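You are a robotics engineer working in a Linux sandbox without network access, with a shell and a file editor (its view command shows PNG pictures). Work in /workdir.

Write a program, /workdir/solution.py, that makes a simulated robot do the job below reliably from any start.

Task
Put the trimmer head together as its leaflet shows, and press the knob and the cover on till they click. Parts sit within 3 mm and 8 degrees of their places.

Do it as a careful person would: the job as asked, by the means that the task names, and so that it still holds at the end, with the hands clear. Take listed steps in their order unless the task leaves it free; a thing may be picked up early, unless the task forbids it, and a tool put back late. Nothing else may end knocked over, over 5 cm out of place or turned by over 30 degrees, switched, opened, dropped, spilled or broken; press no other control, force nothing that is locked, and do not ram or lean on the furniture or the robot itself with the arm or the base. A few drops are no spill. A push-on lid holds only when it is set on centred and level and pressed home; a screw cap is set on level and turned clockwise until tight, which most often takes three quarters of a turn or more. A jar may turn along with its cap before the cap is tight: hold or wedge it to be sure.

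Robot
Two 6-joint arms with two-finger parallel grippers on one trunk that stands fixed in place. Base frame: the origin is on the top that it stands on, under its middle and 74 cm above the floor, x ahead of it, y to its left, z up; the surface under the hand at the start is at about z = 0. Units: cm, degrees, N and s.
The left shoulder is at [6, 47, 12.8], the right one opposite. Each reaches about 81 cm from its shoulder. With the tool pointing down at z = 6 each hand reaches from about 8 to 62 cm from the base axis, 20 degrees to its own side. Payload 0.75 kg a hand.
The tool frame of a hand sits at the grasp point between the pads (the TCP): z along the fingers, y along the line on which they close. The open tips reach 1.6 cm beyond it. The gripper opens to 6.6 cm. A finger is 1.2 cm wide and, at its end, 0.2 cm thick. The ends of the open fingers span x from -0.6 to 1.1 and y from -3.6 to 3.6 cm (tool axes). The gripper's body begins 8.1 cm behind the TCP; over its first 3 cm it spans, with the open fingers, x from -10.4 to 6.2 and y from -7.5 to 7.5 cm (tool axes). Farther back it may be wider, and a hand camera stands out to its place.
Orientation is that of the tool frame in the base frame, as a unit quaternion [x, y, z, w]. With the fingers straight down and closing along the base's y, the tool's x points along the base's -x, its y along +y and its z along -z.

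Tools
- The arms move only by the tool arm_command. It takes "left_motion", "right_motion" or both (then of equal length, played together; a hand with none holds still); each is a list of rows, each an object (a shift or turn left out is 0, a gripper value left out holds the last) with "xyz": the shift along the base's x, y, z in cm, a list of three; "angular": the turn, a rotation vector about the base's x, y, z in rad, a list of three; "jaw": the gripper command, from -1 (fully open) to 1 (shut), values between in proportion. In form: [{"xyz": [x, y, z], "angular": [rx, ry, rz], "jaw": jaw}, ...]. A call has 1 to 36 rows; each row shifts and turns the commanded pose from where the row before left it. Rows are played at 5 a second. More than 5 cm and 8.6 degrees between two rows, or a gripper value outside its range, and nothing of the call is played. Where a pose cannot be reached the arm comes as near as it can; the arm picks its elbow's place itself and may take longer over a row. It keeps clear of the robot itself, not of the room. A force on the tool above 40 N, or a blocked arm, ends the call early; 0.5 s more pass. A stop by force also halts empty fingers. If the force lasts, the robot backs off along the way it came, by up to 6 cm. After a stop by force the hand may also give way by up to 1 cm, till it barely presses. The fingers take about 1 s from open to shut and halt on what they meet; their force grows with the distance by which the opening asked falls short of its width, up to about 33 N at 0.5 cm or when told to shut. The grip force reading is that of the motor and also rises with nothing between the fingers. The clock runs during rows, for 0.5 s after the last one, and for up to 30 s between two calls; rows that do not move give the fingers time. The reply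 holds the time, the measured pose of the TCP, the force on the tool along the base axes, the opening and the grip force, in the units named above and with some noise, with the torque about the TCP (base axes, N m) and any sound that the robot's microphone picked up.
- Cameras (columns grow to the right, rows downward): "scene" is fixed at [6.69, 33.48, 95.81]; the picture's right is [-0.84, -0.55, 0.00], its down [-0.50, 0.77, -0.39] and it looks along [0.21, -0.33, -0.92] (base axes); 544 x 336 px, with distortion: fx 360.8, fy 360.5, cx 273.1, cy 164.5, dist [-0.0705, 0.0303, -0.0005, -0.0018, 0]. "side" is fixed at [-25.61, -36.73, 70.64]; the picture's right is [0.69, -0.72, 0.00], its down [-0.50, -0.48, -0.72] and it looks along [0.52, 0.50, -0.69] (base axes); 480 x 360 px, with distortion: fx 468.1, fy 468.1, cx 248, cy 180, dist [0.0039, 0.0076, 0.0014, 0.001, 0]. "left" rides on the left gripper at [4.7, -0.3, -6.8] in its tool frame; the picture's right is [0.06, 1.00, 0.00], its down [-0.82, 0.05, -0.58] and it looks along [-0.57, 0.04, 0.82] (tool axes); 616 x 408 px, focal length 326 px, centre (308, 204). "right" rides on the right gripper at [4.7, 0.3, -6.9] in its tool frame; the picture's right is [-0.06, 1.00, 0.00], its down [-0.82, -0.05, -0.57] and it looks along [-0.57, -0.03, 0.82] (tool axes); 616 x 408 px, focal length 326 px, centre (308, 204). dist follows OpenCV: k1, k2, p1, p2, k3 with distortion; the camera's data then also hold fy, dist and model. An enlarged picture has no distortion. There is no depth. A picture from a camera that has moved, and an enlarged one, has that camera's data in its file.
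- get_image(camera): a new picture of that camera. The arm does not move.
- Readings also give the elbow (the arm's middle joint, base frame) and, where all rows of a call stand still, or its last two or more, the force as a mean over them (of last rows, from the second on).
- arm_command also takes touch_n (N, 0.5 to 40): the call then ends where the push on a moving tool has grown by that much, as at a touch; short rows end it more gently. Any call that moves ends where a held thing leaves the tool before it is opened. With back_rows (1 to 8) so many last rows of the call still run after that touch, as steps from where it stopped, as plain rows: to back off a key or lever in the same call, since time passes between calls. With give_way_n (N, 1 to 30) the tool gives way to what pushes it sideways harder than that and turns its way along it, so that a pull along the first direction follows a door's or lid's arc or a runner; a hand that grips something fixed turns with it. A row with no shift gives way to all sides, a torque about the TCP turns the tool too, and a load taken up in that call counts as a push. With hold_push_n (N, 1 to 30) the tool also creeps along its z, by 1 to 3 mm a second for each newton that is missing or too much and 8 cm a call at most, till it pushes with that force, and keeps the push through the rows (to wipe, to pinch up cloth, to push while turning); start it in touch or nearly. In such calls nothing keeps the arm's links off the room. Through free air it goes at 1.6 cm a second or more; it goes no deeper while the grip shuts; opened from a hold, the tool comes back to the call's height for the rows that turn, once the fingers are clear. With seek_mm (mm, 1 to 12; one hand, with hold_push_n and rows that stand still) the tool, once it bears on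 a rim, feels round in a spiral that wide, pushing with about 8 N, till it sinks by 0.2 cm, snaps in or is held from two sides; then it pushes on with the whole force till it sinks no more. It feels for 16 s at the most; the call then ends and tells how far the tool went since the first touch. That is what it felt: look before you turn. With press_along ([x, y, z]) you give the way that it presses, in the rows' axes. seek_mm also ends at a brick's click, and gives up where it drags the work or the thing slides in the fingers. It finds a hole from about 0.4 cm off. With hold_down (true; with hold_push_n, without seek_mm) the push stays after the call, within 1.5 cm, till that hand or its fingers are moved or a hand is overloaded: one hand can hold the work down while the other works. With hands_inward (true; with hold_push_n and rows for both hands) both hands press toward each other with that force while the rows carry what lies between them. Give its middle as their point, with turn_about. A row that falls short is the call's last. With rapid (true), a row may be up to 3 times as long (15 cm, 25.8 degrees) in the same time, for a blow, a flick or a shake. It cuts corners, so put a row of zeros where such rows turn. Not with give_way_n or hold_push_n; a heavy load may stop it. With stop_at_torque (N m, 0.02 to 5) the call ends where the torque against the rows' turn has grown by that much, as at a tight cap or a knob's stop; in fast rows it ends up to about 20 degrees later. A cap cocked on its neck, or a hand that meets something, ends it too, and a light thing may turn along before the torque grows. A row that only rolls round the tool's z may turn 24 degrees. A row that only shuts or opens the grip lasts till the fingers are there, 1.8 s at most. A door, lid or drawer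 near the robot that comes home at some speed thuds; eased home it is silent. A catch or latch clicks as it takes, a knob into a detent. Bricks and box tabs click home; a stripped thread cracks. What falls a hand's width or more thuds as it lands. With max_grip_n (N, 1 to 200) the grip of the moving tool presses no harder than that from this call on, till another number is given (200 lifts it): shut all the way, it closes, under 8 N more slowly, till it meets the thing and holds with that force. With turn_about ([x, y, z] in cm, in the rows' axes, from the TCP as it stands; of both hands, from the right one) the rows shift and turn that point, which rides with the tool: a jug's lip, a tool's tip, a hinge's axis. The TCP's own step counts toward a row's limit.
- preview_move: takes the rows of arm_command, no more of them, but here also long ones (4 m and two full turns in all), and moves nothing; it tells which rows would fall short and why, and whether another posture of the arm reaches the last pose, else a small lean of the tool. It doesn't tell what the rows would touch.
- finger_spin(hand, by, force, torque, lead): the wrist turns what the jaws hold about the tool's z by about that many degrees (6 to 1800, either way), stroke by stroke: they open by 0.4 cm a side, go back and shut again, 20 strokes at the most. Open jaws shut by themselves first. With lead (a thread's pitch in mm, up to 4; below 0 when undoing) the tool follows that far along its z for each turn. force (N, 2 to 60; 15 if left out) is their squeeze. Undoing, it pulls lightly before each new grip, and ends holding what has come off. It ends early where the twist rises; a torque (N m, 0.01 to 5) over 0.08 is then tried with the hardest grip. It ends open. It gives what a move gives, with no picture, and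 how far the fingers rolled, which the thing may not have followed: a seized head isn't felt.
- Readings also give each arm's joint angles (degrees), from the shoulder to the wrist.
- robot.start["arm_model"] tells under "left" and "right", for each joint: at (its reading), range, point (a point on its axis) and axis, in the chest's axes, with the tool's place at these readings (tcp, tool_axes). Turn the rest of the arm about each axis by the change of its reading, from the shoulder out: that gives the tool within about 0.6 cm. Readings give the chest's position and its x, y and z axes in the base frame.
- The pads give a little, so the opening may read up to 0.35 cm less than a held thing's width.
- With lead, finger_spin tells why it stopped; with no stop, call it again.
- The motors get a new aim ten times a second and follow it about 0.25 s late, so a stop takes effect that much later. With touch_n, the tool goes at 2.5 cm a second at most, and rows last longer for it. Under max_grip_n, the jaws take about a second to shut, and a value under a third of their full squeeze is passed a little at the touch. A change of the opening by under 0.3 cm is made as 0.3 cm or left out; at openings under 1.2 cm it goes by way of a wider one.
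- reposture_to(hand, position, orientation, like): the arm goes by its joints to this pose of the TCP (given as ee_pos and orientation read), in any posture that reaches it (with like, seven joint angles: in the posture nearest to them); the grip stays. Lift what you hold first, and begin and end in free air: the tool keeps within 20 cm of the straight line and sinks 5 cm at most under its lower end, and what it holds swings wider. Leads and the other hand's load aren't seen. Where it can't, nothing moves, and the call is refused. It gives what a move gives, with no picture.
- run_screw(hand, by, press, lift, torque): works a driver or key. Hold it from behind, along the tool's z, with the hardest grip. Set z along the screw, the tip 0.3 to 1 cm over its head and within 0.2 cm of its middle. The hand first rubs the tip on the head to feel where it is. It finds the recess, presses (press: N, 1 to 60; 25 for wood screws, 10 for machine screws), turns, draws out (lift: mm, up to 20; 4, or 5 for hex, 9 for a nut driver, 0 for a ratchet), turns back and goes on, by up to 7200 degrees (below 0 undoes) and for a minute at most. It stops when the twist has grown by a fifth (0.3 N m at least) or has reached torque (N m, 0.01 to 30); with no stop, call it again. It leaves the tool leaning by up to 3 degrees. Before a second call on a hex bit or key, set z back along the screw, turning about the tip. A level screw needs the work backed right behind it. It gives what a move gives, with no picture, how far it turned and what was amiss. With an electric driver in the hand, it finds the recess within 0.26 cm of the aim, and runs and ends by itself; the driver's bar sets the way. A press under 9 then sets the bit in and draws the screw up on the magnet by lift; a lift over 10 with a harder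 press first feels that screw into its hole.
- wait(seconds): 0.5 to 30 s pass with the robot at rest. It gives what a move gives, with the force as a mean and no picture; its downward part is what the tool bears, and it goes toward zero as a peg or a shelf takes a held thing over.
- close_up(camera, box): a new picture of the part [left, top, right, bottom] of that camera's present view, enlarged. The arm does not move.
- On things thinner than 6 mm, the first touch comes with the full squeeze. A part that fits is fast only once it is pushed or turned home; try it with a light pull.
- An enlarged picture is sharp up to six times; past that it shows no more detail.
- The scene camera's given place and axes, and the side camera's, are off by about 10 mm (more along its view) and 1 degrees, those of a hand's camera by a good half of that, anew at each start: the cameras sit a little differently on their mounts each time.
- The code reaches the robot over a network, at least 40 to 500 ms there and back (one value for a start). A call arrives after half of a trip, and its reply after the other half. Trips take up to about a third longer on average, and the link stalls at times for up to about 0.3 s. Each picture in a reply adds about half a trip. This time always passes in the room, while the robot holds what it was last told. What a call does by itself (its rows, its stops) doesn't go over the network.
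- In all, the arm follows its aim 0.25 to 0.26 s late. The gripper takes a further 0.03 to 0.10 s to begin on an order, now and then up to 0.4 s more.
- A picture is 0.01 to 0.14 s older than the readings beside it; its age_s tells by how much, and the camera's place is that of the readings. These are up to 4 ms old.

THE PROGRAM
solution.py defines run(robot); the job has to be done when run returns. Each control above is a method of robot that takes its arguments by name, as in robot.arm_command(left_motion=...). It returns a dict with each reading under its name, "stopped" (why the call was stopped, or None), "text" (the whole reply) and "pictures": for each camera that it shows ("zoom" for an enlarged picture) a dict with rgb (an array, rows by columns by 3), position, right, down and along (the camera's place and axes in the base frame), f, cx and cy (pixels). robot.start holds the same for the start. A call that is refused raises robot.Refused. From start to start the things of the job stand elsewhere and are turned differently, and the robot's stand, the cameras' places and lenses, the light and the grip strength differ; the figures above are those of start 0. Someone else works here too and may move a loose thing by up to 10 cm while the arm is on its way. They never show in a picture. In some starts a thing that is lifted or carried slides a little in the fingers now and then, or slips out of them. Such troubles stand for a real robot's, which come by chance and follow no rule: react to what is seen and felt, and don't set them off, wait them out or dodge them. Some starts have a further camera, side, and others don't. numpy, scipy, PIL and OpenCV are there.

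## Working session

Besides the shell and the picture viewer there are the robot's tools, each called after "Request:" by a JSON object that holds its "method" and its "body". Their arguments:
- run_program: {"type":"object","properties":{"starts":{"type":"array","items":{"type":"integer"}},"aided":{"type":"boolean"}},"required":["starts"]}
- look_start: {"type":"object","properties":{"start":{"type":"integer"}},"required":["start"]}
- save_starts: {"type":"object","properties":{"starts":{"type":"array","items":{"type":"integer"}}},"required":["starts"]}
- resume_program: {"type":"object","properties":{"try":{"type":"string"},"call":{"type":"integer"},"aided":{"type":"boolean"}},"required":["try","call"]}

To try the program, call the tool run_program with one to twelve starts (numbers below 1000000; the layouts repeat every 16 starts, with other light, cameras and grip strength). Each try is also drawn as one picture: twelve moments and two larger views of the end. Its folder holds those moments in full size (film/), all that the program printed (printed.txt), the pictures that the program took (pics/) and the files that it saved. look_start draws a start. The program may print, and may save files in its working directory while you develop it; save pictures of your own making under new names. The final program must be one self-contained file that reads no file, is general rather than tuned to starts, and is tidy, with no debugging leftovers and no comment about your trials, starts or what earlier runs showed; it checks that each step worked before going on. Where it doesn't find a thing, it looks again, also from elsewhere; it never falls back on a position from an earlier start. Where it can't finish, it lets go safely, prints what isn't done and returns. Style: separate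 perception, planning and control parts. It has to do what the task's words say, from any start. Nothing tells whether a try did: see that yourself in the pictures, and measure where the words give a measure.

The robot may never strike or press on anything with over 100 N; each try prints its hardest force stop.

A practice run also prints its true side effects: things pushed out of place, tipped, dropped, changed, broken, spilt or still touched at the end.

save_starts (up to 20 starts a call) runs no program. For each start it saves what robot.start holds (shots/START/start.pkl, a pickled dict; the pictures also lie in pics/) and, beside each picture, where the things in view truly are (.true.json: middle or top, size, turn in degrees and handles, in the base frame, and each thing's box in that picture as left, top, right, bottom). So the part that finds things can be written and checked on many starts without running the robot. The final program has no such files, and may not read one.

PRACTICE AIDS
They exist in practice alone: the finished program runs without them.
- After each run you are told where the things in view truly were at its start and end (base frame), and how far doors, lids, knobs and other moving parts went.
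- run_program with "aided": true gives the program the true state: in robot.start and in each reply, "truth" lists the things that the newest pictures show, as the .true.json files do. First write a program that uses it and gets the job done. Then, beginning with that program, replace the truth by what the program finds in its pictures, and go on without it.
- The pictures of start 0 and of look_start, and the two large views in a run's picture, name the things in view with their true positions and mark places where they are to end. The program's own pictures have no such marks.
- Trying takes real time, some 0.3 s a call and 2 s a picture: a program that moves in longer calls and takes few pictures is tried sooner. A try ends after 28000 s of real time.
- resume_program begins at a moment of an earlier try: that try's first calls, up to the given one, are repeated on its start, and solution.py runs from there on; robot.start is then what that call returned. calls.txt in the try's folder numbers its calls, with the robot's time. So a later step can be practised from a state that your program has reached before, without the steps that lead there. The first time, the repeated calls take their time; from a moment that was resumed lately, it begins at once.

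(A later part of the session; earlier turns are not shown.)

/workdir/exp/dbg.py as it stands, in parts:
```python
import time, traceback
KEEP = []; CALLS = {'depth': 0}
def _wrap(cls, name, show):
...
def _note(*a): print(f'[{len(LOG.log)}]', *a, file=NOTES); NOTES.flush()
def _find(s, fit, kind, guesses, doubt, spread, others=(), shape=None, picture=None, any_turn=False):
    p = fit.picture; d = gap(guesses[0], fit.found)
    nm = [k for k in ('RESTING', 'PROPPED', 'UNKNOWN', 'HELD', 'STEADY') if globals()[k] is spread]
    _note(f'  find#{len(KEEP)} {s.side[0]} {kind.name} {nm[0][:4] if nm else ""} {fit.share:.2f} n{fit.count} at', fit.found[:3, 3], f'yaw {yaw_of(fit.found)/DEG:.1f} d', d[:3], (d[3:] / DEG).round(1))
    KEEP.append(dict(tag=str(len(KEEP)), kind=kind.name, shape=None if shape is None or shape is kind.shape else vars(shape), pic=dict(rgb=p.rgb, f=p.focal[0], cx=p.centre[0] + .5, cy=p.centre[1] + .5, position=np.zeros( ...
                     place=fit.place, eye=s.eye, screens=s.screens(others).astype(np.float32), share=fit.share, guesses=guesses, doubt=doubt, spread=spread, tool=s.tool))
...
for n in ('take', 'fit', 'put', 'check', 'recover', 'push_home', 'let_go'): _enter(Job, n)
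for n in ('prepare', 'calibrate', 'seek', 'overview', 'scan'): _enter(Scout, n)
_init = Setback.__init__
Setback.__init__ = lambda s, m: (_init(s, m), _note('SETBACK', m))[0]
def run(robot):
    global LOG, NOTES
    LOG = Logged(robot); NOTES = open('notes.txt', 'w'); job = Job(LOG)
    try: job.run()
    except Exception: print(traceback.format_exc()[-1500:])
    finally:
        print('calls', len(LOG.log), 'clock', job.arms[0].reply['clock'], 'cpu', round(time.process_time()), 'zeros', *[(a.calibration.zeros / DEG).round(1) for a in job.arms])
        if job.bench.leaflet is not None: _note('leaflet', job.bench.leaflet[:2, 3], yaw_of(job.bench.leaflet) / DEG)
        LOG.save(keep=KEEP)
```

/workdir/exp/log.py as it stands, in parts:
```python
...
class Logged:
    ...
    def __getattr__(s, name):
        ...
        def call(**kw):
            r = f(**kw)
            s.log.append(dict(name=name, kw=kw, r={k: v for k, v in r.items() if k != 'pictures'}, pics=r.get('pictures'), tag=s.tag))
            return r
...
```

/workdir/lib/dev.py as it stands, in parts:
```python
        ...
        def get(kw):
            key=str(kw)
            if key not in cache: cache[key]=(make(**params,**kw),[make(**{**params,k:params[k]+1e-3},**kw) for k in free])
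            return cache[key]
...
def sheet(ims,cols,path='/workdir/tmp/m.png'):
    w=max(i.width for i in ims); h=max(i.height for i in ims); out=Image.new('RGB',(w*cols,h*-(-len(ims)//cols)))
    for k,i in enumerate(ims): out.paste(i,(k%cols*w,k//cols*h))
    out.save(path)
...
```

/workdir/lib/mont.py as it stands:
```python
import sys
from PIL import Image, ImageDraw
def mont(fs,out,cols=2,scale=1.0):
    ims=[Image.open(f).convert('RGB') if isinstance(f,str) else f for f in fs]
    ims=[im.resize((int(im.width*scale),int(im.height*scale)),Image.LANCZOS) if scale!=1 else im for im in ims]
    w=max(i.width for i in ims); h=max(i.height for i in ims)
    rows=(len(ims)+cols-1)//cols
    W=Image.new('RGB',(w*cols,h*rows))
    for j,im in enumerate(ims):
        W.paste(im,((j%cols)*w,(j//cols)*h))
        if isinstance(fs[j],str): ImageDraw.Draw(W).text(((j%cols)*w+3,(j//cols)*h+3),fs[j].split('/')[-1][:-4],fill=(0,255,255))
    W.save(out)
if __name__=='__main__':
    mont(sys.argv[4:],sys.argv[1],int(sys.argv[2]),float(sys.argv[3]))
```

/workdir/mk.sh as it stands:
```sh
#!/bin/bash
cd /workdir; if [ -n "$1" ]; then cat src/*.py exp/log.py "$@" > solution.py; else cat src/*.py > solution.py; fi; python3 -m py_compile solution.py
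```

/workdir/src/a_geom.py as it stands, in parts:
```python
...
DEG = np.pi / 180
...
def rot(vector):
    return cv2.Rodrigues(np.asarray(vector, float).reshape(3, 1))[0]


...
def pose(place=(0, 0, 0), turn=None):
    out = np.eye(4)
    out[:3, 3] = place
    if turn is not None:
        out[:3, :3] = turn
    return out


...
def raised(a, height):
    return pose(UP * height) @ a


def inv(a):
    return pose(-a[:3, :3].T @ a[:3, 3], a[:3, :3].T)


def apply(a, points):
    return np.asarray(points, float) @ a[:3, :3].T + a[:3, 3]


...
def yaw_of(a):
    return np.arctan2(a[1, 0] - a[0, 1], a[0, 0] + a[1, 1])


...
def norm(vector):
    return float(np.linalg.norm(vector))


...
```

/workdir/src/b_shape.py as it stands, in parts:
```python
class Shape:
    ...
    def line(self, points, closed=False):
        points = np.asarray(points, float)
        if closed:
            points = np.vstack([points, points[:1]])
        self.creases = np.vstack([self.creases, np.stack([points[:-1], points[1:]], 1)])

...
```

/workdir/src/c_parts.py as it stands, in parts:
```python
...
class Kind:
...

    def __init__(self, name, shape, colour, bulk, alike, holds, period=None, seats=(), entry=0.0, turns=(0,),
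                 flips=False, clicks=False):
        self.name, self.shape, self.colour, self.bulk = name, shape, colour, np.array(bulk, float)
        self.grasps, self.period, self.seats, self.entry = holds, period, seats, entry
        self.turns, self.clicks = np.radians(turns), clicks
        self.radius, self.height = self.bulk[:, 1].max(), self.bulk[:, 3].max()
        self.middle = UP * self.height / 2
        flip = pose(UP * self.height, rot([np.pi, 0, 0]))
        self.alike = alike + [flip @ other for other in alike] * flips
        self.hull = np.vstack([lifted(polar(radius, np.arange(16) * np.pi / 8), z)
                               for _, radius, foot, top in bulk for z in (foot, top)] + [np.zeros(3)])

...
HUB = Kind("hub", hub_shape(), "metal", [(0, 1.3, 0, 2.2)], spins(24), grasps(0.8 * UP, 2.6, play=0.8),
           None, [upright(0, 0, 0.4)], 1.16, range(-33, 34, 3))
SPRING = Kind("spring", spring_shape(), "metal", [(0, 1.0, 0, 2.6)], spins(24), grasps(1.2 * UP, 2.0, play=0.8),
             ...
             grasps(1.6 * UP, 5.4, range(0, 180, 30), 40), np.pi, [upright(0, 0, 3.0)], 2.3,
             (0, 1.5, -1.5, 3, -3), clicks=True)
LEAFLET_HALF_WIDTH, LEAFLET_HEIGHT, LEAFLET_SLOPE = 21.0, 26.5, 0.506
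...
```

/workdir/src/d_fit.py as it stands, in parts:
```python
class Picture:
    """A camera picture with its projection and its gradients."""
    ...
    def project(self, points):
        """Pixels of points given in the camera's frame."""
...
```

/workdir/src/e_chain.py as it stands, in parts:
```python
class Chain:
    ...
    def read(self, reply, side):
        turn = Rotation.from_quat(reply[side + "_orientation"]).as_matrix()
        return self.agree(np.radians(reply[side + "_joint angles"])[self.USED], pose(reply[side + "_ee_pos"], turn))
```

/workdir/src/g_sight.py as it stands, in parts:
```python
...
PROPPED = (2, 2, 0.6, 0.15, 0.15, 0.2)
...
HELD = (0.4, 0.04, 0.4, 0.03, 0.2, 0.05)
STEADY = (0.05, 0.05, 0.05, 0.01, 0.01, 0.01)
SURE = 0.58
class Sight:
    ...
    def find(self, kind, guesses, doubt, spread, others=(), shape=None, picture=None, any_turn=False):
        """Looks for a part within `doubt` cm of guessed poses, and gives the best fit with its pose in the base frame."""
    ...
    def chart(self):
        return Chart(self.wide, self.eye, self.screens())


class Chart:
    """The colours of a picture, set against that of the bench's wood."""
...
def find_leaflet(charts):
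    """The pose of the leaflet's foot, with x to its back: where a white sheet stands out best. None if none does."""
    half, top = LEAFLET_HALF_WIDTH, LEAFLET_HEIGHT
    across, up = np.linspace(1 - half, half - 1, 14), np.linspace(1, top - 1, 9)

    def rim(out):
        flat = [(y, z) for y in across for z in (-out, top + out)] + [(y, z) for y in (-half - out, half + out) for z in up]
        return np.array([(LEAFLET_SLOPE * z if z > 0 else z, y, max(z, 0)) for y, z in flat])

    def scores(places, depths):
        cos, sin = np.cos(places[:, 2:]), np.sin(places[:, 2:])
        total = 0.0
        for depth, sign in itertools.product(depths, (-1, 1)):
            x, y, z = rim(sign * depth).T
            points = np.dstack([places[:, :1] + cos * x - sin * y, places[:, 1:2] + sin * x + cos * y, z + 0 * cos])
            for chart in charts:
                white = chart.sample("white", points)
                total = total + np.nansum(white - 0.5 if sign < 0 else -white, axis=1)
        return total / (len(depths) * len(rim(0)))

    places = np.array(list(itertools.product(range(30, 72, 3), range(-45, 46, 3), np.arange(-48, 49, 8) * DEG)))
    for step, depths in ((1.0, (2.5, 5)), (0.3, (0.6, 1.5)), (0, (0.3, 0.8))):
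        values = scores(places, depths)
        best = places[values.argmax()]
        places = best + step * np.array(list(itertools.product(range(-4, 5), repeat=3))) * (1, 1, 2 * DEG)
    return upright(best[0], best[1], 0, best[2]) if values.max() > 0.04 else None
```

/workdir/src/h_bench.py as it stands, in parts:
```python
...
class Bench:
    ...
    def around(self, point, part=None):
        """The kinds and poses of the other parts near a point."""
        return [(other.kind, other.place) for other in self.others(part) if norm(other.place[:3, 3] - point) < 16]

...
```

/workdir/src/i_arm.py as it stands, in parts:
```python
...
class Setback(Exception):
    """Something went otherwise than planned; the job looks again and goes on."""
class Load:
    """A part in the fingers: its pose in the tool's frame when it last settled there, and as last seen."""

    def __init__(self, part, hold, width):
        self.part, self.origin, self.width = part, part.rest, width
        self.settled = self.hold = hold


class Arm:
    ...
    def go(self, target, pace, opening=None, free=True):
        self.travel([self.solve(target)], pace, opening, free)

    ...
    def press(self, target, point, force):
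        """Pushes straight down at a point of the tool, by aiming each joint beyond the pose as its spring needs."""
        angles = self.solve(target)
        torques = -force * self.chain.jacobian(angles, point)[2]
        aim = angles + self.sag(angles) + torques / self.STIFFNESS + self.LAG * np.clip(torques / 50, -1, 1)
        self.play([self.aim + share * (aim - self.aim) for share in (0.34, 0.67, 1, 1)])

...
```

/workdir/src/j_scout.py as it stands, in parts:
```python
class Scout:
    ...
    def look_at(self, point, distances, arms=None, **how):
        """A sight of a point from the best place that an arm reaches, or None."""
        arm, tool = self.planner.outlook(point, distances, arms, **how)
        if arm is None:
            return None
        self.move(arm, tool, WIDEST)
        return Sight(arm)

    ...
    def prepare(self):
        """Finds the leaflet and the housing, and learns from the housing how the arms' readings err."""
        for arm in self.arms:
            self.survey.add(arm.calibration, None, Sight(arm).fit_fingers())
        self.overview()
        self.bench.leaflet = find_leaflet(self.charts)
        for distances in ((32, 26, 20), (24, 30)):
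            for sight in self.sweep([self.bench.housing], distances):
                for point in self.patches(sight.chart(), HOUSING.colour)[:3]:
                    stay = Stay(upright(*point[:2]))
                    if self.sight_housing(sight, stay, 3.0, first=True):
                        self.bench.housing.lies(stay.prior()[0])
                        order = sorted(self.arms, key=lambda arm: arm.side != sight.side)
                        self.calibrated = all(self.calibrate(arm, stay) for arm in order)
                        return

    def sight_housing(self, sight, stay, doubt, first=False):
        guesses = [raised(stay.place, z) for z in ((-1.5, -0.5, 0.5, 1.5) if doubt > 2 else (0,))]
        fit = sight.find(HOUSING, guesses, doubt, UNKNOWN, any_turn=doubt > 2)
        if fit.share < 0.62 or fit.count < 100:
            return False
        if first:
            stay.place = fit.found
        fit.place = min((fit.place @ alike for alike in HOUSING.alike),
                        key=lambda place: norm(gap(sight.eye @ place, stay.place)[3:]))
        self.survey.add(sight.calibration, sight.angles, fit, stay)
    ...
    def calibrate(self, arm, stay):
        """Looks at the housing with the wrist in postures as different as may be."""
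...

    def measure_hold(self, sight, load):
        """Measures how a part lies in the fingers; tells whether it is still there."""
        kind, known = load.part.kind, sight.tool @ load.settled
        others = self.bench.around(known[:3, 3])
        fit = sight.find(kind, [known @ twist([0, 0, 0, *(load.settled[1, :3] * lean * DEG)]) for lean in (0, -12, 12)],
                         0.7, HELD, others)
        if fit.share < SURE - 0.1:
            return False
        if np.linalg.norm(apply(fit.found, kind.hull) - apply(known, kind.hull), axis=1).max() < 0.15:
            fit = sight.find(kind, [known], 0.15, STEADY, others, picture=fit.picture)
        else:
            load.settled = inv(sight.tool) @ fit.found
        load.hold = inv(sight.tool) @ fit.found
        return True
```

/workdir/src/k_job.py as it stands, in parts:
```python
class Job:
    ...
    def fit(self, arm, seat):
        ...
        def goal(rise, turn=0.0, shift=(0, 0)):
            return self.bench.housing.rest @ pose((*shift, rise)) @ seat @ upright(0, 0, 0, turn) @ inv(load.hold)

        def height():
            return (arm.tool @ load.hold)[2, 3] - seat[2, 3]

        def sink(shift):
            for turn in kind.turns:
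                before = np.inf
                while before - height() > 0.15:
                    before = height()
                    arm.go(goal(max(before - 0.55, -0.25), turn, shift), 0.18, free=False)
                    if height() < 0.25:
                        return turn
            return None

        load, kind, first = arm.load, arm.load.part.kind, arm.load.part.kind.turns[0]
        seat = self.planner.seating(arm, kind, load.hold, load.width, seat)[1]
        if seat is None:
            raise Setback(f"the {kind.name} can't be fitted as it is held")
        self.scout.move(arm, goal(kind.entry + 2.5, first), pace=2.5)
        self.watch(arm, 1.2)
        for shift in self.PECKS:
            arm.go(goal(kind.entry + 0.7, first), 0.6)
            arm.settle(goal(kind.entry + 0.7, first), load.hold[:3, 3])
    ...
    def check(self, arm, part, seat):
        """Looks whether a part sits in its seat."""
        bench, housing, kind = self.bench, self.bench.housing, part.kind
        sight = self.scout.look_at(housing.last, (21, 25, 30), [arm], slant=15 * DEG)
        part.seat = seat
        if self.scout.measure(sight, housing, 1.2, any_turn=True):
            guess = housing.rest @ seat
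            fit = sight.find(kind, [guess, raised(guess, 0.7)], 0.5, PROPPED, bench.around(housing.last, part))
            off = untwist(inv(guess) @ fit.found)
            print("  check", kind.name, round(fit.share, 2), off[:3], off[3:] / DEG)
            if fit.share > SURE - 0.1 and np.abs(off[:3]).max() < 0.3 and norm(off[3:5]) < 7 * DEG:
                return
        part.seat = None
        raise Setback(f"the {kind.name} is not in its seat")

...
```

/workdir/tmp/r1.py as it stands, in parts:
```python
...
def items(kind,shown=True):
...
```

View /workdir/tmp/m.png

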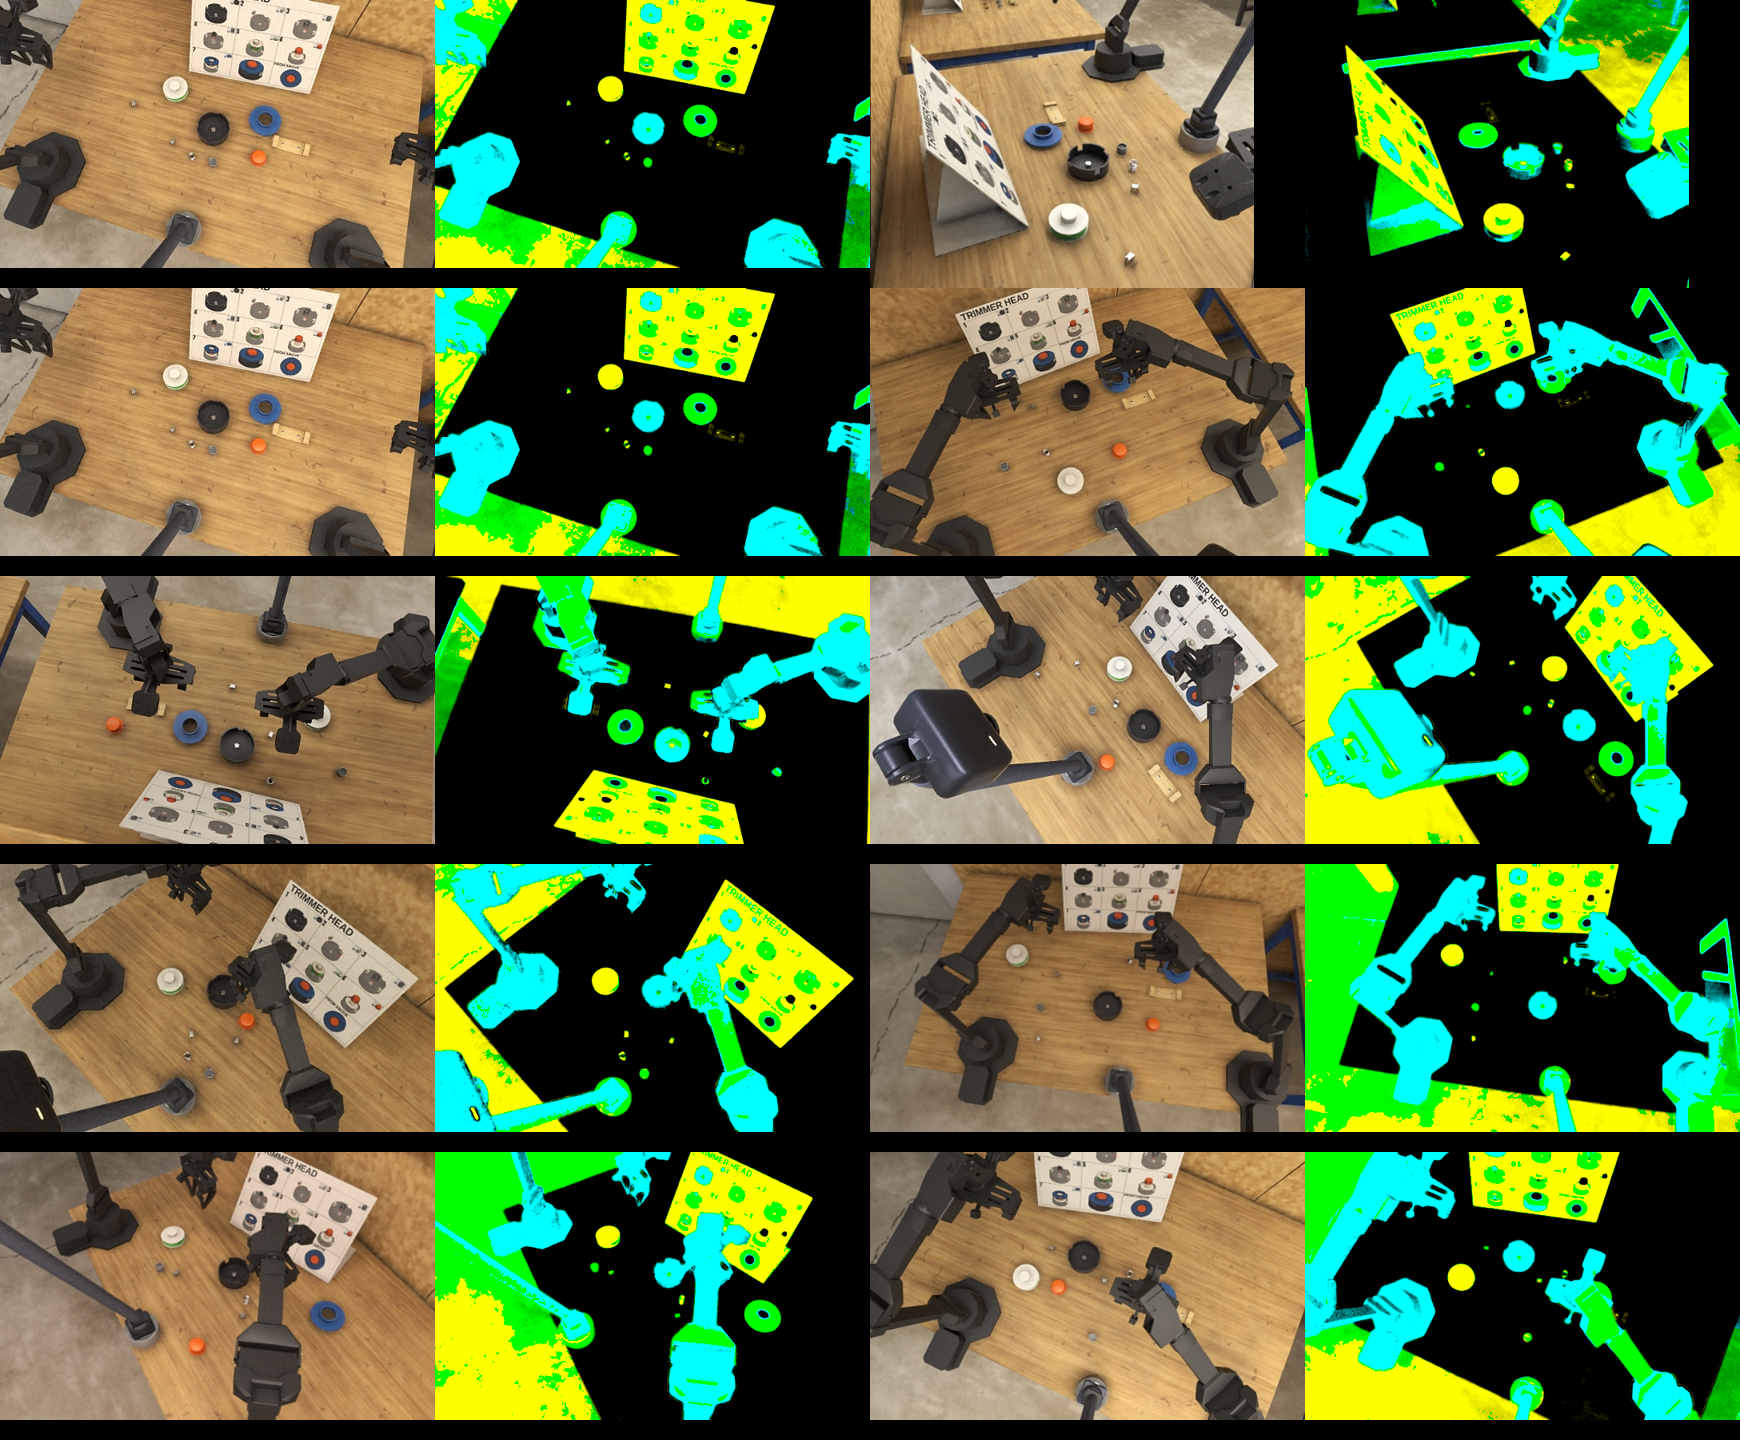

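```bash
cd /workdir && cat > lib/ed.py <<'E'
import os
os.chdir('/workdir')
def sub(path, old, new, count=1):
    path='src/'+path if not '/' in path else path
    s=open(path).read(); assert old in s, (path, old[:70]); open(path,'w').write(s.replace(old,new,count))
def between(path, a, b, new):
    path='src/'+path if not '/' in path else path
    s=open(path).read(); i=s.index(a); j=s.index(b,i) if b else len(s); open(path,'w').write(s[:i]+new+s[j:])
E
python3 - <<'E'
exec(open('/workdir/lib/ed.py').read())
sub('g_sight.py','''((1.0, (2.5, 5)), (0.3, (0.6, 1.5)), (0, (0.3, 0.8)))''','''((1.0, (2.5, 5)), (0.3, (1, 3)), (0, (0.4, 1, 2.5)))''')
sub('g_sight.py','STEADY = (0.05, 0.05, 0.05, 0.01, 0.01, 0.01)','SEATED = (0.15, 0.15, 0.15, 0.05, 0.05, 0.2)')
between('j_scout.py','    def measure_hold','','''    def measure_hold(self, sight, load):
        """Measures how a part lies in the fingers, in which it may have slid; tells whether it is still there."""
        kind, known = load.part.kind, sight.tool @ load.hold
        others = self.bench.around(known[:3, 3])
        swung = [known @ pose(turn=rot(load.hold[1, :3] * lean * DEG)) for lean in (0, -12, 12)]
        slid_fit = sight.find(kind, swung, 0.7, HELD, others)
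        fit = sight.find(kind, [known], 0.05, HELD, others, picture=slid_fit.picture)
        fit = slid_fit if slid_fit.share > fit.share + 0.04 else fit
        if fit.share < SURE - 0.1:
            return False
        load.hold = inv(sight.tool) @ fit.found
        return True
''')
sub('j_scout.py','''                        self.calibrated = all(self.calibrate(arm, stay) for arm in order)
                        return
''','''                        self.calibrated = all(self.calibrate(arm, stay) for arm in order)
                        return self.measure_leaflet()

    def measure_leaflet(self):
        """Looks at the corners of the leaflet's foot from near by."""
        if self.bench.leaflet is not None:
            corners = apply(self.bench.leaflet, [(0, side * (LEAFLET_HALF_WIDTH - 4), 0) for side in (-1, 1)])
            sights = [self.look_at(corner, (32, 38), slant=15 * DEG, room=4) for corner in corners]
            found = find_leaflet([sight.chart() for sight in sights if sight])
            if found is not None and norm(found[:3, 3] - self.bench.leaflet[:3, 3]) < 8:
                self.bench.leaflet = found
''')
sub('i_arm.py','''    """A part in the fingers: its pose in the tool's frame when it last settled there, and as last seen."""

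    def __init__(self, part, hold, width):
        self.part, self.origin, self.width = part, part.rest, width
        self.settled = self.hold = hold
''','''    """A part in the fingers, with its pose in the tool's frame and the place that it was taken from."""

    def __init__(self, part, hold, width):
        self.part, self.hold, self.width, self.origin = part, hold, width, part.rest
''')
sub('c_parts.py','turns=(0,),','turns=(0, 0, 0),')
sub('c_parts.py','range(-33, 34, 3)','[-32, *range(-32, 33, 4)]')
sub('c_parts.py','(0, 1.5, -1.5, 3, -3)','(0, 0, 1.5, -1.5, 3, -3)')
between('k_job.py','        def sink(shift):','        load, kind, first','''        def sink(shift):
            turns, free = list(kind.turns), True
            while turns:
                before = height()
                if free:
                    arm.go(goal(max(before - 0.45, -0.2), turns[0], shift), 0.15, free=False)
                else:
                    arm.press(goal(before, turns[0], shift), load.hold[:3, 3], 3.5)
                if height() < 0.25:
                    return turns[0]
                free = before - height() > 0.15
                turns = turns if free else turns[1:]
            return None

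''')
sub('k_job.py','''sight.find(kind, [guess, raised(guess, 0.7)], 0.5, PROPPED, bench''','''sight.find(kind, [guess], 0.1, SEATED, bench''')
sub('exp/dbg.py',"'STEADY'","'SEATED'")
sub('exp/dbg.py',"""    lo = ''""","""    if len(LOG.log) > LIMIT: raise RuntimeError('call limit')
    lo = ''""")
sub('exp/dbg.py',"KEEP = []","LIMIT = 1000; KEEP = []")
sub('exp/dbg.py',"('prepare', 'calibrate',","('prepare', 'calibrate', 'measure_leaflet',")
sub('exp/dbg.py',"""_init = Setback.__init__""","""_fl = find_leaflet
def find_leaflet(charts):
    r = _fl(charts); _note('LEAFLET', None if r is None else (apply(r, (6.7, 0, 0))[:2], round(yaw_of(r) / DEG - 90, 1))); return r
_init = Setback.__init__""")
sub('exp/dbg.py',"""        if job.bench.leaflet is not None: _note('leaflet', job.bench.leaflet[:2, 3], yaw_of(job.bench.leaflet) / DEG)
""","")
# keep logs small: pictures as jpeg
sub('exp/log.py',"""pics=r.get('pictures'), tag=s.tag))""","""pics=r.get('pictures') if name == 'get_image' and len(s.log) < 120 else None, tag=s.tag))""")
sub('exp/dbg.py',"rgb=p.rgb,","rgb=p.rgb.copy() if False else p.rgb,")
sub('exp/dbg.py',"rgb=p.rgb.copy() if False else p.rgb,","rgb=p.rgb,")
E
cat > tmp/t.py <<'E'
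exec(open('lib/dev.py').read())
for s in range(32):
    st=pickle.load(open(f'shots/{s}/start.pkl','rb')); cs=[Chart(Picture(p),Picture(p).told) for c,p in st['pictures'].items() if c in('scene','side')]
    r=find_leaflet(cs); T=[t for f in glob.glob(f'shots/{s}/pics/*.true.json')+glob.glob(f'shots/{(s+16)%32}/pics/*.true.json') for t in json.load(open(f))['things'] if 'leaflet' in t['name']]
    print(s,None if r is None else (apply(r,(6.7,0,0))[:2]-(T[0]['centre'][:2] if T else 0)).round(1), '' if r is None or not T else round(yaw_of(r)/DEG-90-T[0]['yaw'],1),end=' | ')
E
python3 tmp/t.py; ./mk.sh exp/dbg.py
```

```text
0 None  | 1 None  | 2 [-3.5 -0.5] 1.8 | 3 [-3.1 -1.1] 0.2 | 4 [-1.8 -0.3] 0.2 | 5 None  | 6 None  | 7 [-2.6  0.6] 0.8 | 8 None  | 9 [45.7  1.3]  | 10 None  | 11 [-3.7 -0.5] 0.8 | 12 [-1. -1.] 0.8 | 13 [-2.6 -1.9] 0.0 | 14 [-3.   0.7] 0.8 | 15 None  | 16 None  | 17 [-1.5 -2.8] 1.4 | 18 [-3.4 -1.5] -1.4 | 19 [-3.1 -0.5] -0.4 | 20 None  | 21 None  | 22 None  | 23 [-2.9  0.7] -1.4 | 24 [-2.2 -0.4] -0.8 | 25 [46.7  0.8]  | 26 None  | 27 [-2.4 -0.5] -1.4 | 28 None  | 29 [-4.8 -1.1] 1.6 | 30 [-3.4  0.2] 0.4 | 31 None  | 
```

Request:
{"method": "run_program", "body": {"starts": [8,0,4,7], "aided": true}}

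```text
start 8: the program ran to its end; ended at 793 s after 334 calls; force stops 20, the hardest at 60 N; side effects: none; picture: runs/025_start8/film.png
truly, at the start (base frame, cm): trimmer head housing middle [32.0, 1.1, 1.9], turned 97.0 degrees; line eyelet middle [33.3, 29.2, 0.9], turned -65.0 degrees; line eyelet middle [24.3, 12.2, 0.9], turned -119.0 degrees; drive hub middle [21.5, -1.9, 1.1], turned -45.0 degrees; bump spring middle [21.5, 4.9, 1.3], turned -169.0 degrees; wound spool middle [42.1, 17.5, 2.2], turned 107.0 degrees; bump knob middle [27.1, -15.0, 1.4], turned -81.0 degrees; spool cover middle [39.9, -14.0, 1.3], turned 111.0 degrees; trimmer head leaflet middle [61.6, -4.5, 13.3], turned -85.0 degrees
truly, at the end (base frame, cm): trimmer head housing middle [31.8, 1.4, 1.9], turned 97.0 degrees; line eyelet middle [33.3, 29.2, 0.9], turned -65.0 degrees; line eyelet middle [32.4, -3.5, 2.9], turned -83.0 degrees; drive hub middle [21.5, -1.9, 1.1], turned -45.0 degrees; bump spring middle [21.5, 4.9, 1.3], turned -169.0 degrees; wound spool middle [42.1, 17.5, 2.2], turned 107.0 degrees; bump knob middle [27.1, -15.0, 1.4], turned -81.0 degrees; spool cover middle [39.9, -14.0, 1.3], turned 111.0 degrees
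ow the measured one
Setback: the right arm stopped: stopped in row 21 (right hand): the force on the tool passed its limit at 60 N (the readings are from after the stop); the commanded pose is now the measured one
Setback: the right arm stopped: stopped in row 21 (right hand): the force on the tool passed its limit at 47 N (the readings are from after the stop); the commanded pose is now the measured one
Setback: the right arm stopped: stopped in row 21 (right hand): the force on the tool passed its limit at 56 N (the readings are from after the stop); the commanded pose is now the measured one
Setback: the right arm stopped: stopped in row 21 (right hand): the force on the tool passed its limit at 60 N (the readings are from after the stop); the commanded pose is now the measured one
Setback: the right arm stopped: stopped in row 21 (right hand): the force on the tool passed its limit at 54 N (the readings are from after the stop); the commanded pose is now the measured one
Setback: the right arm stopped: stopped in row 21 (right hand): the force on the tool passed its limit at 47 N (the readings are from after the stop); the commanded pose is now the measured one
Setback: the right arm stopped: stopped in row 21 (right hand): the force on the tool passed its limit at 59 N (the readings are from after the stop); the commanded pose is now the measured one
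Setback: the right arm stopped: stopped in row 21 (right hand): the force on the tool passed its limit at 46 N (the readings are from after the stop); the commanded pose is now the measured one
Setback: the right arm stopped: stopped in row 21 (right hand): the force on the tool passed its limit at 56 N (the readings are from after the stop); the commanded pose is now the measured one
Setback: the right arm stopped: stopped in row 21 (right hand): the force on the tool passed its limit at 56 N (the readings are from after the stop); the commanded pose is now the measured one
Setback: the right arm stopped: stopped in row 21 (right hand): the force on the tool passed its limit at 46 N (the readings are from after the stop); the commanded pose is now the measured one
Setback: the right arm stopped: stopped in row 20 (right hand): the force on the tool passed its limit at 53 N (the readings are from after the stop); the commanded pose is now the measured one
Not fitted: eyelet, hub, spring, spool, knob, cover
calls 335 clock 786.0 cpu 108 zeros [-2.1 -0.1 -0.   5.9  0.8  0.1] [ 0.3  0.1  0.1 -0.3 -1.1  3.5]

start 0: the program ran to its end; ended at 2358 s after 1002 calls; force stops 0; side effects: th spool is still touched; picture: runs/025_start0/film.png
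truly, at the start (base frame, cm): trimmer head housing middle [32.8, -1.7, 1.9], turned -78.0 degrees; line eyelet middle [39.1, 20.3, 0.9], turned 9.0 degrees; line eyelet middle [16.6, 15.1, 0.9], turned -136.0 degrees; drive hub middle [23.3, 3.3, 1.1], turned 161.0 degrees; bump spring middle [29.5, 9.1, 1.3], turned 8.0 degrees; wound spool middle [21.3, 29.7, 2.2], turned -94.0 degrees; bump knob middle [43.9, -10.6, 1.4], turned -23.0 degrees; spool cover middle [15.0, -13.4, 1.3], turned -38.0 degrees; trimmer head leaflet middle [61.4, -5.8, 13.3], turned -98.0 degrees
truly, at the end (base frame, cm): trimmer head housing middle [32.5, -1.6, 1.9], turned -81.0 degrees; line eyelet middle [33.3, -6.4, 2.9], turned -80.0 degrees; line eyelet middle [31.7, 3.1, 2.9], turned 99.0 degrees; drive hub middle [32.5, -1.6, 1.5], turned 159.0 degrees; bump spring middle [32.5, -1.6, 3.1], turned -10.0 degrees; wound spool middle [32.3, -1.6, 12.7], turned -132.0 degrees; bump knob middle [43.9, -10.6, 1.4], turned -23.0 degrees; spool cover middle [15.0, -13.4, 1.3], turned -38.0 degrees; trimmer head leaflet middle [61.4, -5.8, 13.3], turned -98.0 degrees
ck: the housing is not where it was
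Setback: the housing is not where it was
Setback: the housing is not where it was
Setback: the housing is not where it was
Setback: the housing is not where it was
Setback: the housing is not where it was
Setback: the housing is not where it was
Setback: the housing is not where it was
Setback: the housing is not where it was
Setback: the housing is not where it was
Setback: the housing is not where it was
Setback: the housing is not where it was
Setback: the housing is not where it was
Setback: the housing is not where it was
Setback: the housing is not where it was
Setback: the housing is not where it was
Setback: the housing is not where it was
Setback: the housing is not where it was
Setback: the housing is not where it was
Setback: the housing is not where it was
Setback: the housing is not where it was
Setback: the housing is not where it was
solution.py", line 1536, in run
    self.recover()
    ~~~~~~~~~~~~^^
  File "solution.py", line 1750, in g
    _note(name.upper(), *[getattr(x, 'side', None) or getattr(getattr(x, 'kind', None), 'name', '') for x in a], f'cpu {time.process_time():.0f}'); return f(self, *a, **k)
                                                                                                                                                           ~^^^^^^^^^^^^^^^
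  File "solution.py", line 1699, in recover
    arm.go(raised(arm.tool, 3), 1.0)
    ~~~~~~^^^^^^^^^^^^^^^^^^^^^^^^^^
  File "solution.py", line 1321, in go
    self.travel([self.solve(target)], pace, opening, free)
    ~~~~~~~~~~~^^^^^^^^^^^^^^^^^^^^^^^^^^^^^^^^^^^^^^^^^^^
  File "solution.py", line 1312, in travel
    self.follow([angles for a, b in legs for angles in self.between(a, b, pace, easing=True)], opening, free)
    ~~~~~~~~~~~^^^^^^^^^^^^^^^^^^^^^^^^^^^^^^^^^^^^^^^^^^^^^^^^^^^^^^^^^^^^^^^^^^^^^^^^^^^^^^^^^^^^^^^^^^^^^^
  File "solution.py", line 1305, in follow
    self.play(aims + [aims[-1] + self.FLICK, aims[-1]], opening)
    ~~~~~~~~~^^^^^^^^^^^^^^^^^^^^^^^^^^^^^^^^^^^^^^^^^^^^^^^^^^^
  File "solution.py", line 1732, in g
    r = f(self, *a, **k); show(self, r, *a, **k); return r
                          ~~~~^^^^^^^^^^^^^^^^^^
  File "solution.py", line 1743, in _play
    if len(LOG.log) > LIMIT: raise RuntimeError('call limit')
                             ^^^^^^^^^^^^^^^^^^^^^^^^^^^^^^^^
RuntimeError: call limit

calls 1003 clock 2357.7 cpu 267 zeros [-0.5 -0.1 -0.5  0.6  2.5  1.4] [ 0.5 -0.  -0.1 -0.2 -0.7 -1.8]

start 4: the program ran to its end; ended at 2331 s after 1001 calls; force stops 0; side effects: none; picture: runs/025_start4/film.png
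truly, at the start (base frame, cm): trimmer head housing middle [28.9, -2.7, 1.9], turned 167.0 degrees; line eyelet middle [38.9, 3.0, 0.9], turned 13.0 degrees; line eyelet middle [16.6, 0.7, 0.9], turned 161.0 degrees; drive hub middle [38.4, -2.6, 1.1], turned 50.0 degrees; bump spring middle [31.7, 19.2, 1.3], turned 47.0 degrees; wound spool middle [21.9, 33.1, 2.2], turned -98.0 degrees; bump knob middle [18.4, -18.6, 1.4], turned -133.0 degrees; spool cover middle [53.3, -20.0, 1.3], turned 67.0 degrees; trimmer head leaflet middle [65.7, 12.3, 13.3], turned -79.0 degrees
truly, at the end (base frame, cm): trimmer head housing middle [28.4, -2.6, 1.9], turned 165.0 degrees; line eyelet middle [23.7, -1.3, 2.9], turned -15.0 degrees; line eyelet middle [33.0, -3.9, 2.9], turned 165.0 degrees; drive hub middle [28.3, -2.6, 1.5], turned -15.0 degrees; bump spring middle [28.3, -2.7, 3.1], turned 21.0 degrees; wound spool middle [21.9, 33.1, 2.2], turned -98.0 degrees; bump knob middle [18.4, -18.6, 1.4], turned -133.0 degrees; spool cover middle [53.3, -20.0, 1.3], turned 67.0 degrees; trimmer head leaflet middle [65.7, 12.3, 13.3], turned -79.0 degrees

Setback: there is no way to take the eyelet
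Setback: the eyelet is not where it was
Setback: there is no way to take the eyelet
Setback: the eyelet is not where it was
Setback: the eyelet is not where it was
Setback: the eyelet is not where it was
  check eyelet 0.85 [-0.01 -0.02 -0.21] [0.4  0.15 0.23]
  check hub 0.82 [-0.02  0.   -0.08] [-0.27 -0.08 -0.  ]
  check spring 0.68 [ 0.09 -0.02 -0.41] [ 1.32 -3.54 -0.5 ]
Setback: the spring is not in its seat
Setback: there is no way to take the spring
Setback: there is no way to take the spring
Setback: the spring or the housing is nowhere to be seen
Setback: there is no way to take the spring
Setback: there is no way to take the spring
Setback: the spring or the housing is nowhere to be seen
Setback: the spring or the housing is nowhere to be seen
Setback: there is no way to take the spring
Setback: there is no way to take the spring
                                                                                                                                                        ~^^^^^^^^^^^^^^^
  File "solution.py", line 1489, in seek
    for sight in self.sweep(self.bench.missing):
                 ~~~~~~~~~~^^^^^^^^^^^^^^^^^^^^
  File "solution.py", line 1413, in sweep
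    sight = self.look_at(point, distances, slant=15 * DEG)
  File "solution.py", line 1383, in look_at
    self.move(arm, tool, WIDEST)
    ~~~~~~~~~^^^^^^^^^^^^^^^^^^^
  File "solution.py", line 1376, in move
    arm.travel(self.planner.way(arm, goal, arm.hull(opening), skip), pace, opening)
    ~~~~~~~~~~^^^^^^^^^^^^^^^^^^^^^^^^^^^^^^^^^^^^^^^^^^^^^^^^^^^^^^^^^^^^^^^^^^^^^
  File "solution.py", line 1312, in travel
    self.follow([angles for a, b in legs for angles in self.between(a, b, pace, easing=True)], opening, free)
    ~~~~~~~~~~~^^^^^^^^^^^^^^^^^^^^^^^^^^^^^^^^^^^^^^^^^^^^^^^^^^^^^^^^^^^^^^^^^^^^^^^^^^^^^^^^^^^^^^^^^^^^^^
  File "solution.py", line 1305, in follow
    self.play(aims + [aims[-1] + self.FLICK, aims[-1]], opening)
    ~~~~~~~~~^^^^^^^^^^^^^^^^^^^^^^^^^^^^^^^^^^^^^^^^^^^^^^^^^^^
  File "solution.py", line 1732, in g
    r = f(self, *a, **k); show(self, r, *a, **k); return r
                          ~~~~^^^^^^^^^^^^^^^^^^
  File "solution.py", line 1743, in _play
    if len(LOG.log) > LIMIT: raise RuntimeError('call limit')
                             ^^^^^^^^^^^^^^^^^^^^^^^^^^^^^^^^
RuntimeError: call limit

calls 1002 clock 2310.0 cpu 469 zeros [-0.1  0.1  0.  -0.1 -0.5 -2.5] [-1.3 -0.5  0.6  4.4 -1.3 -1.8]

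start 7: the program ran to its end; ended at 495 s after 208 calls; force stops 0; side effects: th eyelet0 is still touched; picture: runs/025_start7/film.png
truly, at the start (base frame, cm): trimmer head housing middle [36.6, 23.9, 1.9], turned -48.0 degrees; line eyelet middle [16.7, 9.5, 0.9], turned 106.0 degrees; line eyelet middle [22.5, 22.8, 0.9], turned 59.0 degrees; drive hub middle [44.1, 5.7, 1.1], turned -92.0 degrees; bump spring middle [33.9, 11.1, 1.3], turned 137.0 degrees; wound spool middle [22.0, 39.9, 2.2], turned -73.0 degrees; bump knob middle [32.4, 2.3, 1.4], turned 74.0 degrees; spool cover middle [28.9, -22.4, 1.4], turned -78.0 degrees; trimmer head leaflet middle [59.2, -7.7, 13.3], turned -83.0 degrees
truly, at the end (base frame, cm): trimmer head housing middle [38.1, 29.8, 1.9], turned -49.0 degrees; line eyelet middle [16.5, 9.3, 2.1], turned 105.0 degrees; line eyelet middle [22.5, 22.8, 0.9], turned 59.0 degrees; drive hub middle [44.1, 5.7, 1.1], turned -92.0 degrees; bump spring middle [33.9, 11.1, 1.3], turned 137.0 degrees; wound spool middle [22.0, 39.9, 2.2], turned -73.0 degrees; bump knob middle [32.4, 2.3, 1.4], turned 74.0 degrees; spool cover middle [28.9, -22.4, 1.4], turned -78.0 degrees
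Setback: the eyelet is not where it was
Setback: there is no way to take the eyelet
Setback: the housing is not where it was
 line 1700, in recover
    self.put(arm, arm.load.origin)
    ~~~~~~~~^^^^^^^^^^^^^^^^^^^^^^
  File "solution.py", line 1750, in g
    _note(name.upper(), *[getattr(x, 'side', None) or getattr(getattr(x, 'kind', None), 'name', '') for x in a], f'cpu {time.process_time():.0f}'); return f(self, *a, **k)
                                                                                                                                                           ~^^^^^^^^^^^^^^^
  File "solution.py", line 1676, in put
    arm.go(raised(place, 0.4) @ inv(load.hold), 0.5)
    ~~~~~~^^^^^^^^^^^^^^^^^^^^^^^^^^^^^^^^^^^^^^^^^^
  File "solution.py", line 1321, in go
    self.travel([self.solve(target)], pace, opening, free)
    ~~~~~~~~~~~^^^^^^^^^^^^^^^^^^^^^^^^^^^^^^^^^^^^^^^^^^^
  File "solution.py", line 1312, in travel
    self.follow([angles for a, b in legs for angles in self.between(a, b, pace, easing=True)], opening, free)
    ~~~~~~~~~~~^^^^^^^^^^^^^^^^^^^^^^^^^^^^^^^^^^^^^^^^^^^^^^^^^^^^^^^^^^^^^^^^^^^^^^^^^^^^^^^^^^^^^^^^^^^^^^
  File "solution.py", line 1305, in follow
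    self.play(aims + [aims[-1] + self.FLICK, aims[-1]], opening)
    ~~~~~~~~~^^^^^^^^^^^^^^^^^^^^^^^^^^^^^^^^^^^^^^^^^^^^^^^^^^^
  File "solution.py", line 1732, in g
    r = f(self, *a, **k); show(self, r, *a, **k); return r
  File "solution.py", line 1295, in play
    raise Setback(f"the {self.side} arm stopped: {self.reply['stopped'] or 'out of reach'}")
<run_path>.Setback: the left arm stopped: out of reach

calls 209 clock 494.4 cpu 136 zeros [-2.9  0.1 -0.4 -0.7  0.7 -7.2] [-1.1 -0.4 -0.5  4.3 -0.6 -1.7]
```

```bash
cd /workdir && sed -i 's/    return upright(best\[0\], best\[1\], 0, best\[2\]) if values.max() > 0.04 else None/    return upright(best[0], best[1], 0, best[2]) if values.max() > LEAST else None/' src/g_sight.py && cat > tmp/t.py <<'E'
exec(open('lib/dev.py').read())
LEAST=-9
ims=[]
for s in (0,1,5,6,8,10,15,16,20,2,3,13):
    st=pickle.load(open(f'shots/{s}/start.pkl','rb')); cs=[Chart(Picture(p),Picture(p).told) for c,p in st['pictures'].items() if c in('scene','side')]
    r=find_leaflet(cs); T=[t for f in glob.glob(f'shots/{s}/pics/*.true.json') for t in json.load(open(f))['things'] if 'leaflet' in t['name']]
    print(s,r[:2,3],round(yaw_of(r)/DEG),T[0]['centre'],T[0]['size'],T[0]['yaw'])
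    c=cs[0]; im=Image.fromarray(c.picture.rgb); d=ImageDraw.Draw(im); h,t=LEAFLET_HALF_WIDTH,LEAFLET_HEIGHT
    P=c.picture.project(apply(inv(c.eye)@r,[(0,-h,0),(0,h,0),(t*LEAFLET_SLOPE,h,t),(t*LEAFLET_SLOPE,-h,t),(0,-h,0)])); d.line([tuple(p) for p in P],fill='red'); d.text((2,2),str(s)); ims.append(im.resize((435,269)))
sheet(ims,4)
E
python3 tmp/t.py
```

```text
0 [51.3 -5. ] -10 [61.4, -5.8, 13.3] [42.0, 19.3, 26.5] -98.0
1 [58.3  0.3] 9 [64.9, 3.4, 13.3] [42.0, 19.3, 26.5] -86.0
5 [45.  11.3] -5 [52.6, 9.1, 13.3] [42.0, 19.3, 26.5] -95.0
6 [47.3 -5.6] -4 [54.8, -5.5, 13.3] [42.0, 19.3, 26.5] -94.0
8 [52.  -5.3] 5 [61.6, -4.5, 13.3] [42.0, 19.3, 26.5] -85.0
10 [48.4 10.9] -6 [58.7, 10.3, 13.3] [42.0, 19.3, 26.5] -96.0
15 [67.6 48.6] 58 [53.1, 9.3, 13.3] [42.0, 19.3, 26.5] -76.0
16 [52.4 -4. ] -9 [61.4, -5.8, 13.3] [42.0, 19.3, 26.5] -98.0
20 [55.1  9. ] 12 [65.7, 12.3, 13.3] [42.0, 19.3, 26.5] -79.0
2 [49.3 15.7] -4 [59.5, 15.7, 13.3] [42.0, 19.3, 26.5] -96.0
3 [53. -6.] -3 [62.8, -5.2, 13.3] [42.0, 19.3, 26.5] -93.0
13 [54.  20.7] 16 [63.0, 24.4, 13.3] [42.0, 19.3, 26.5] -74.0
```

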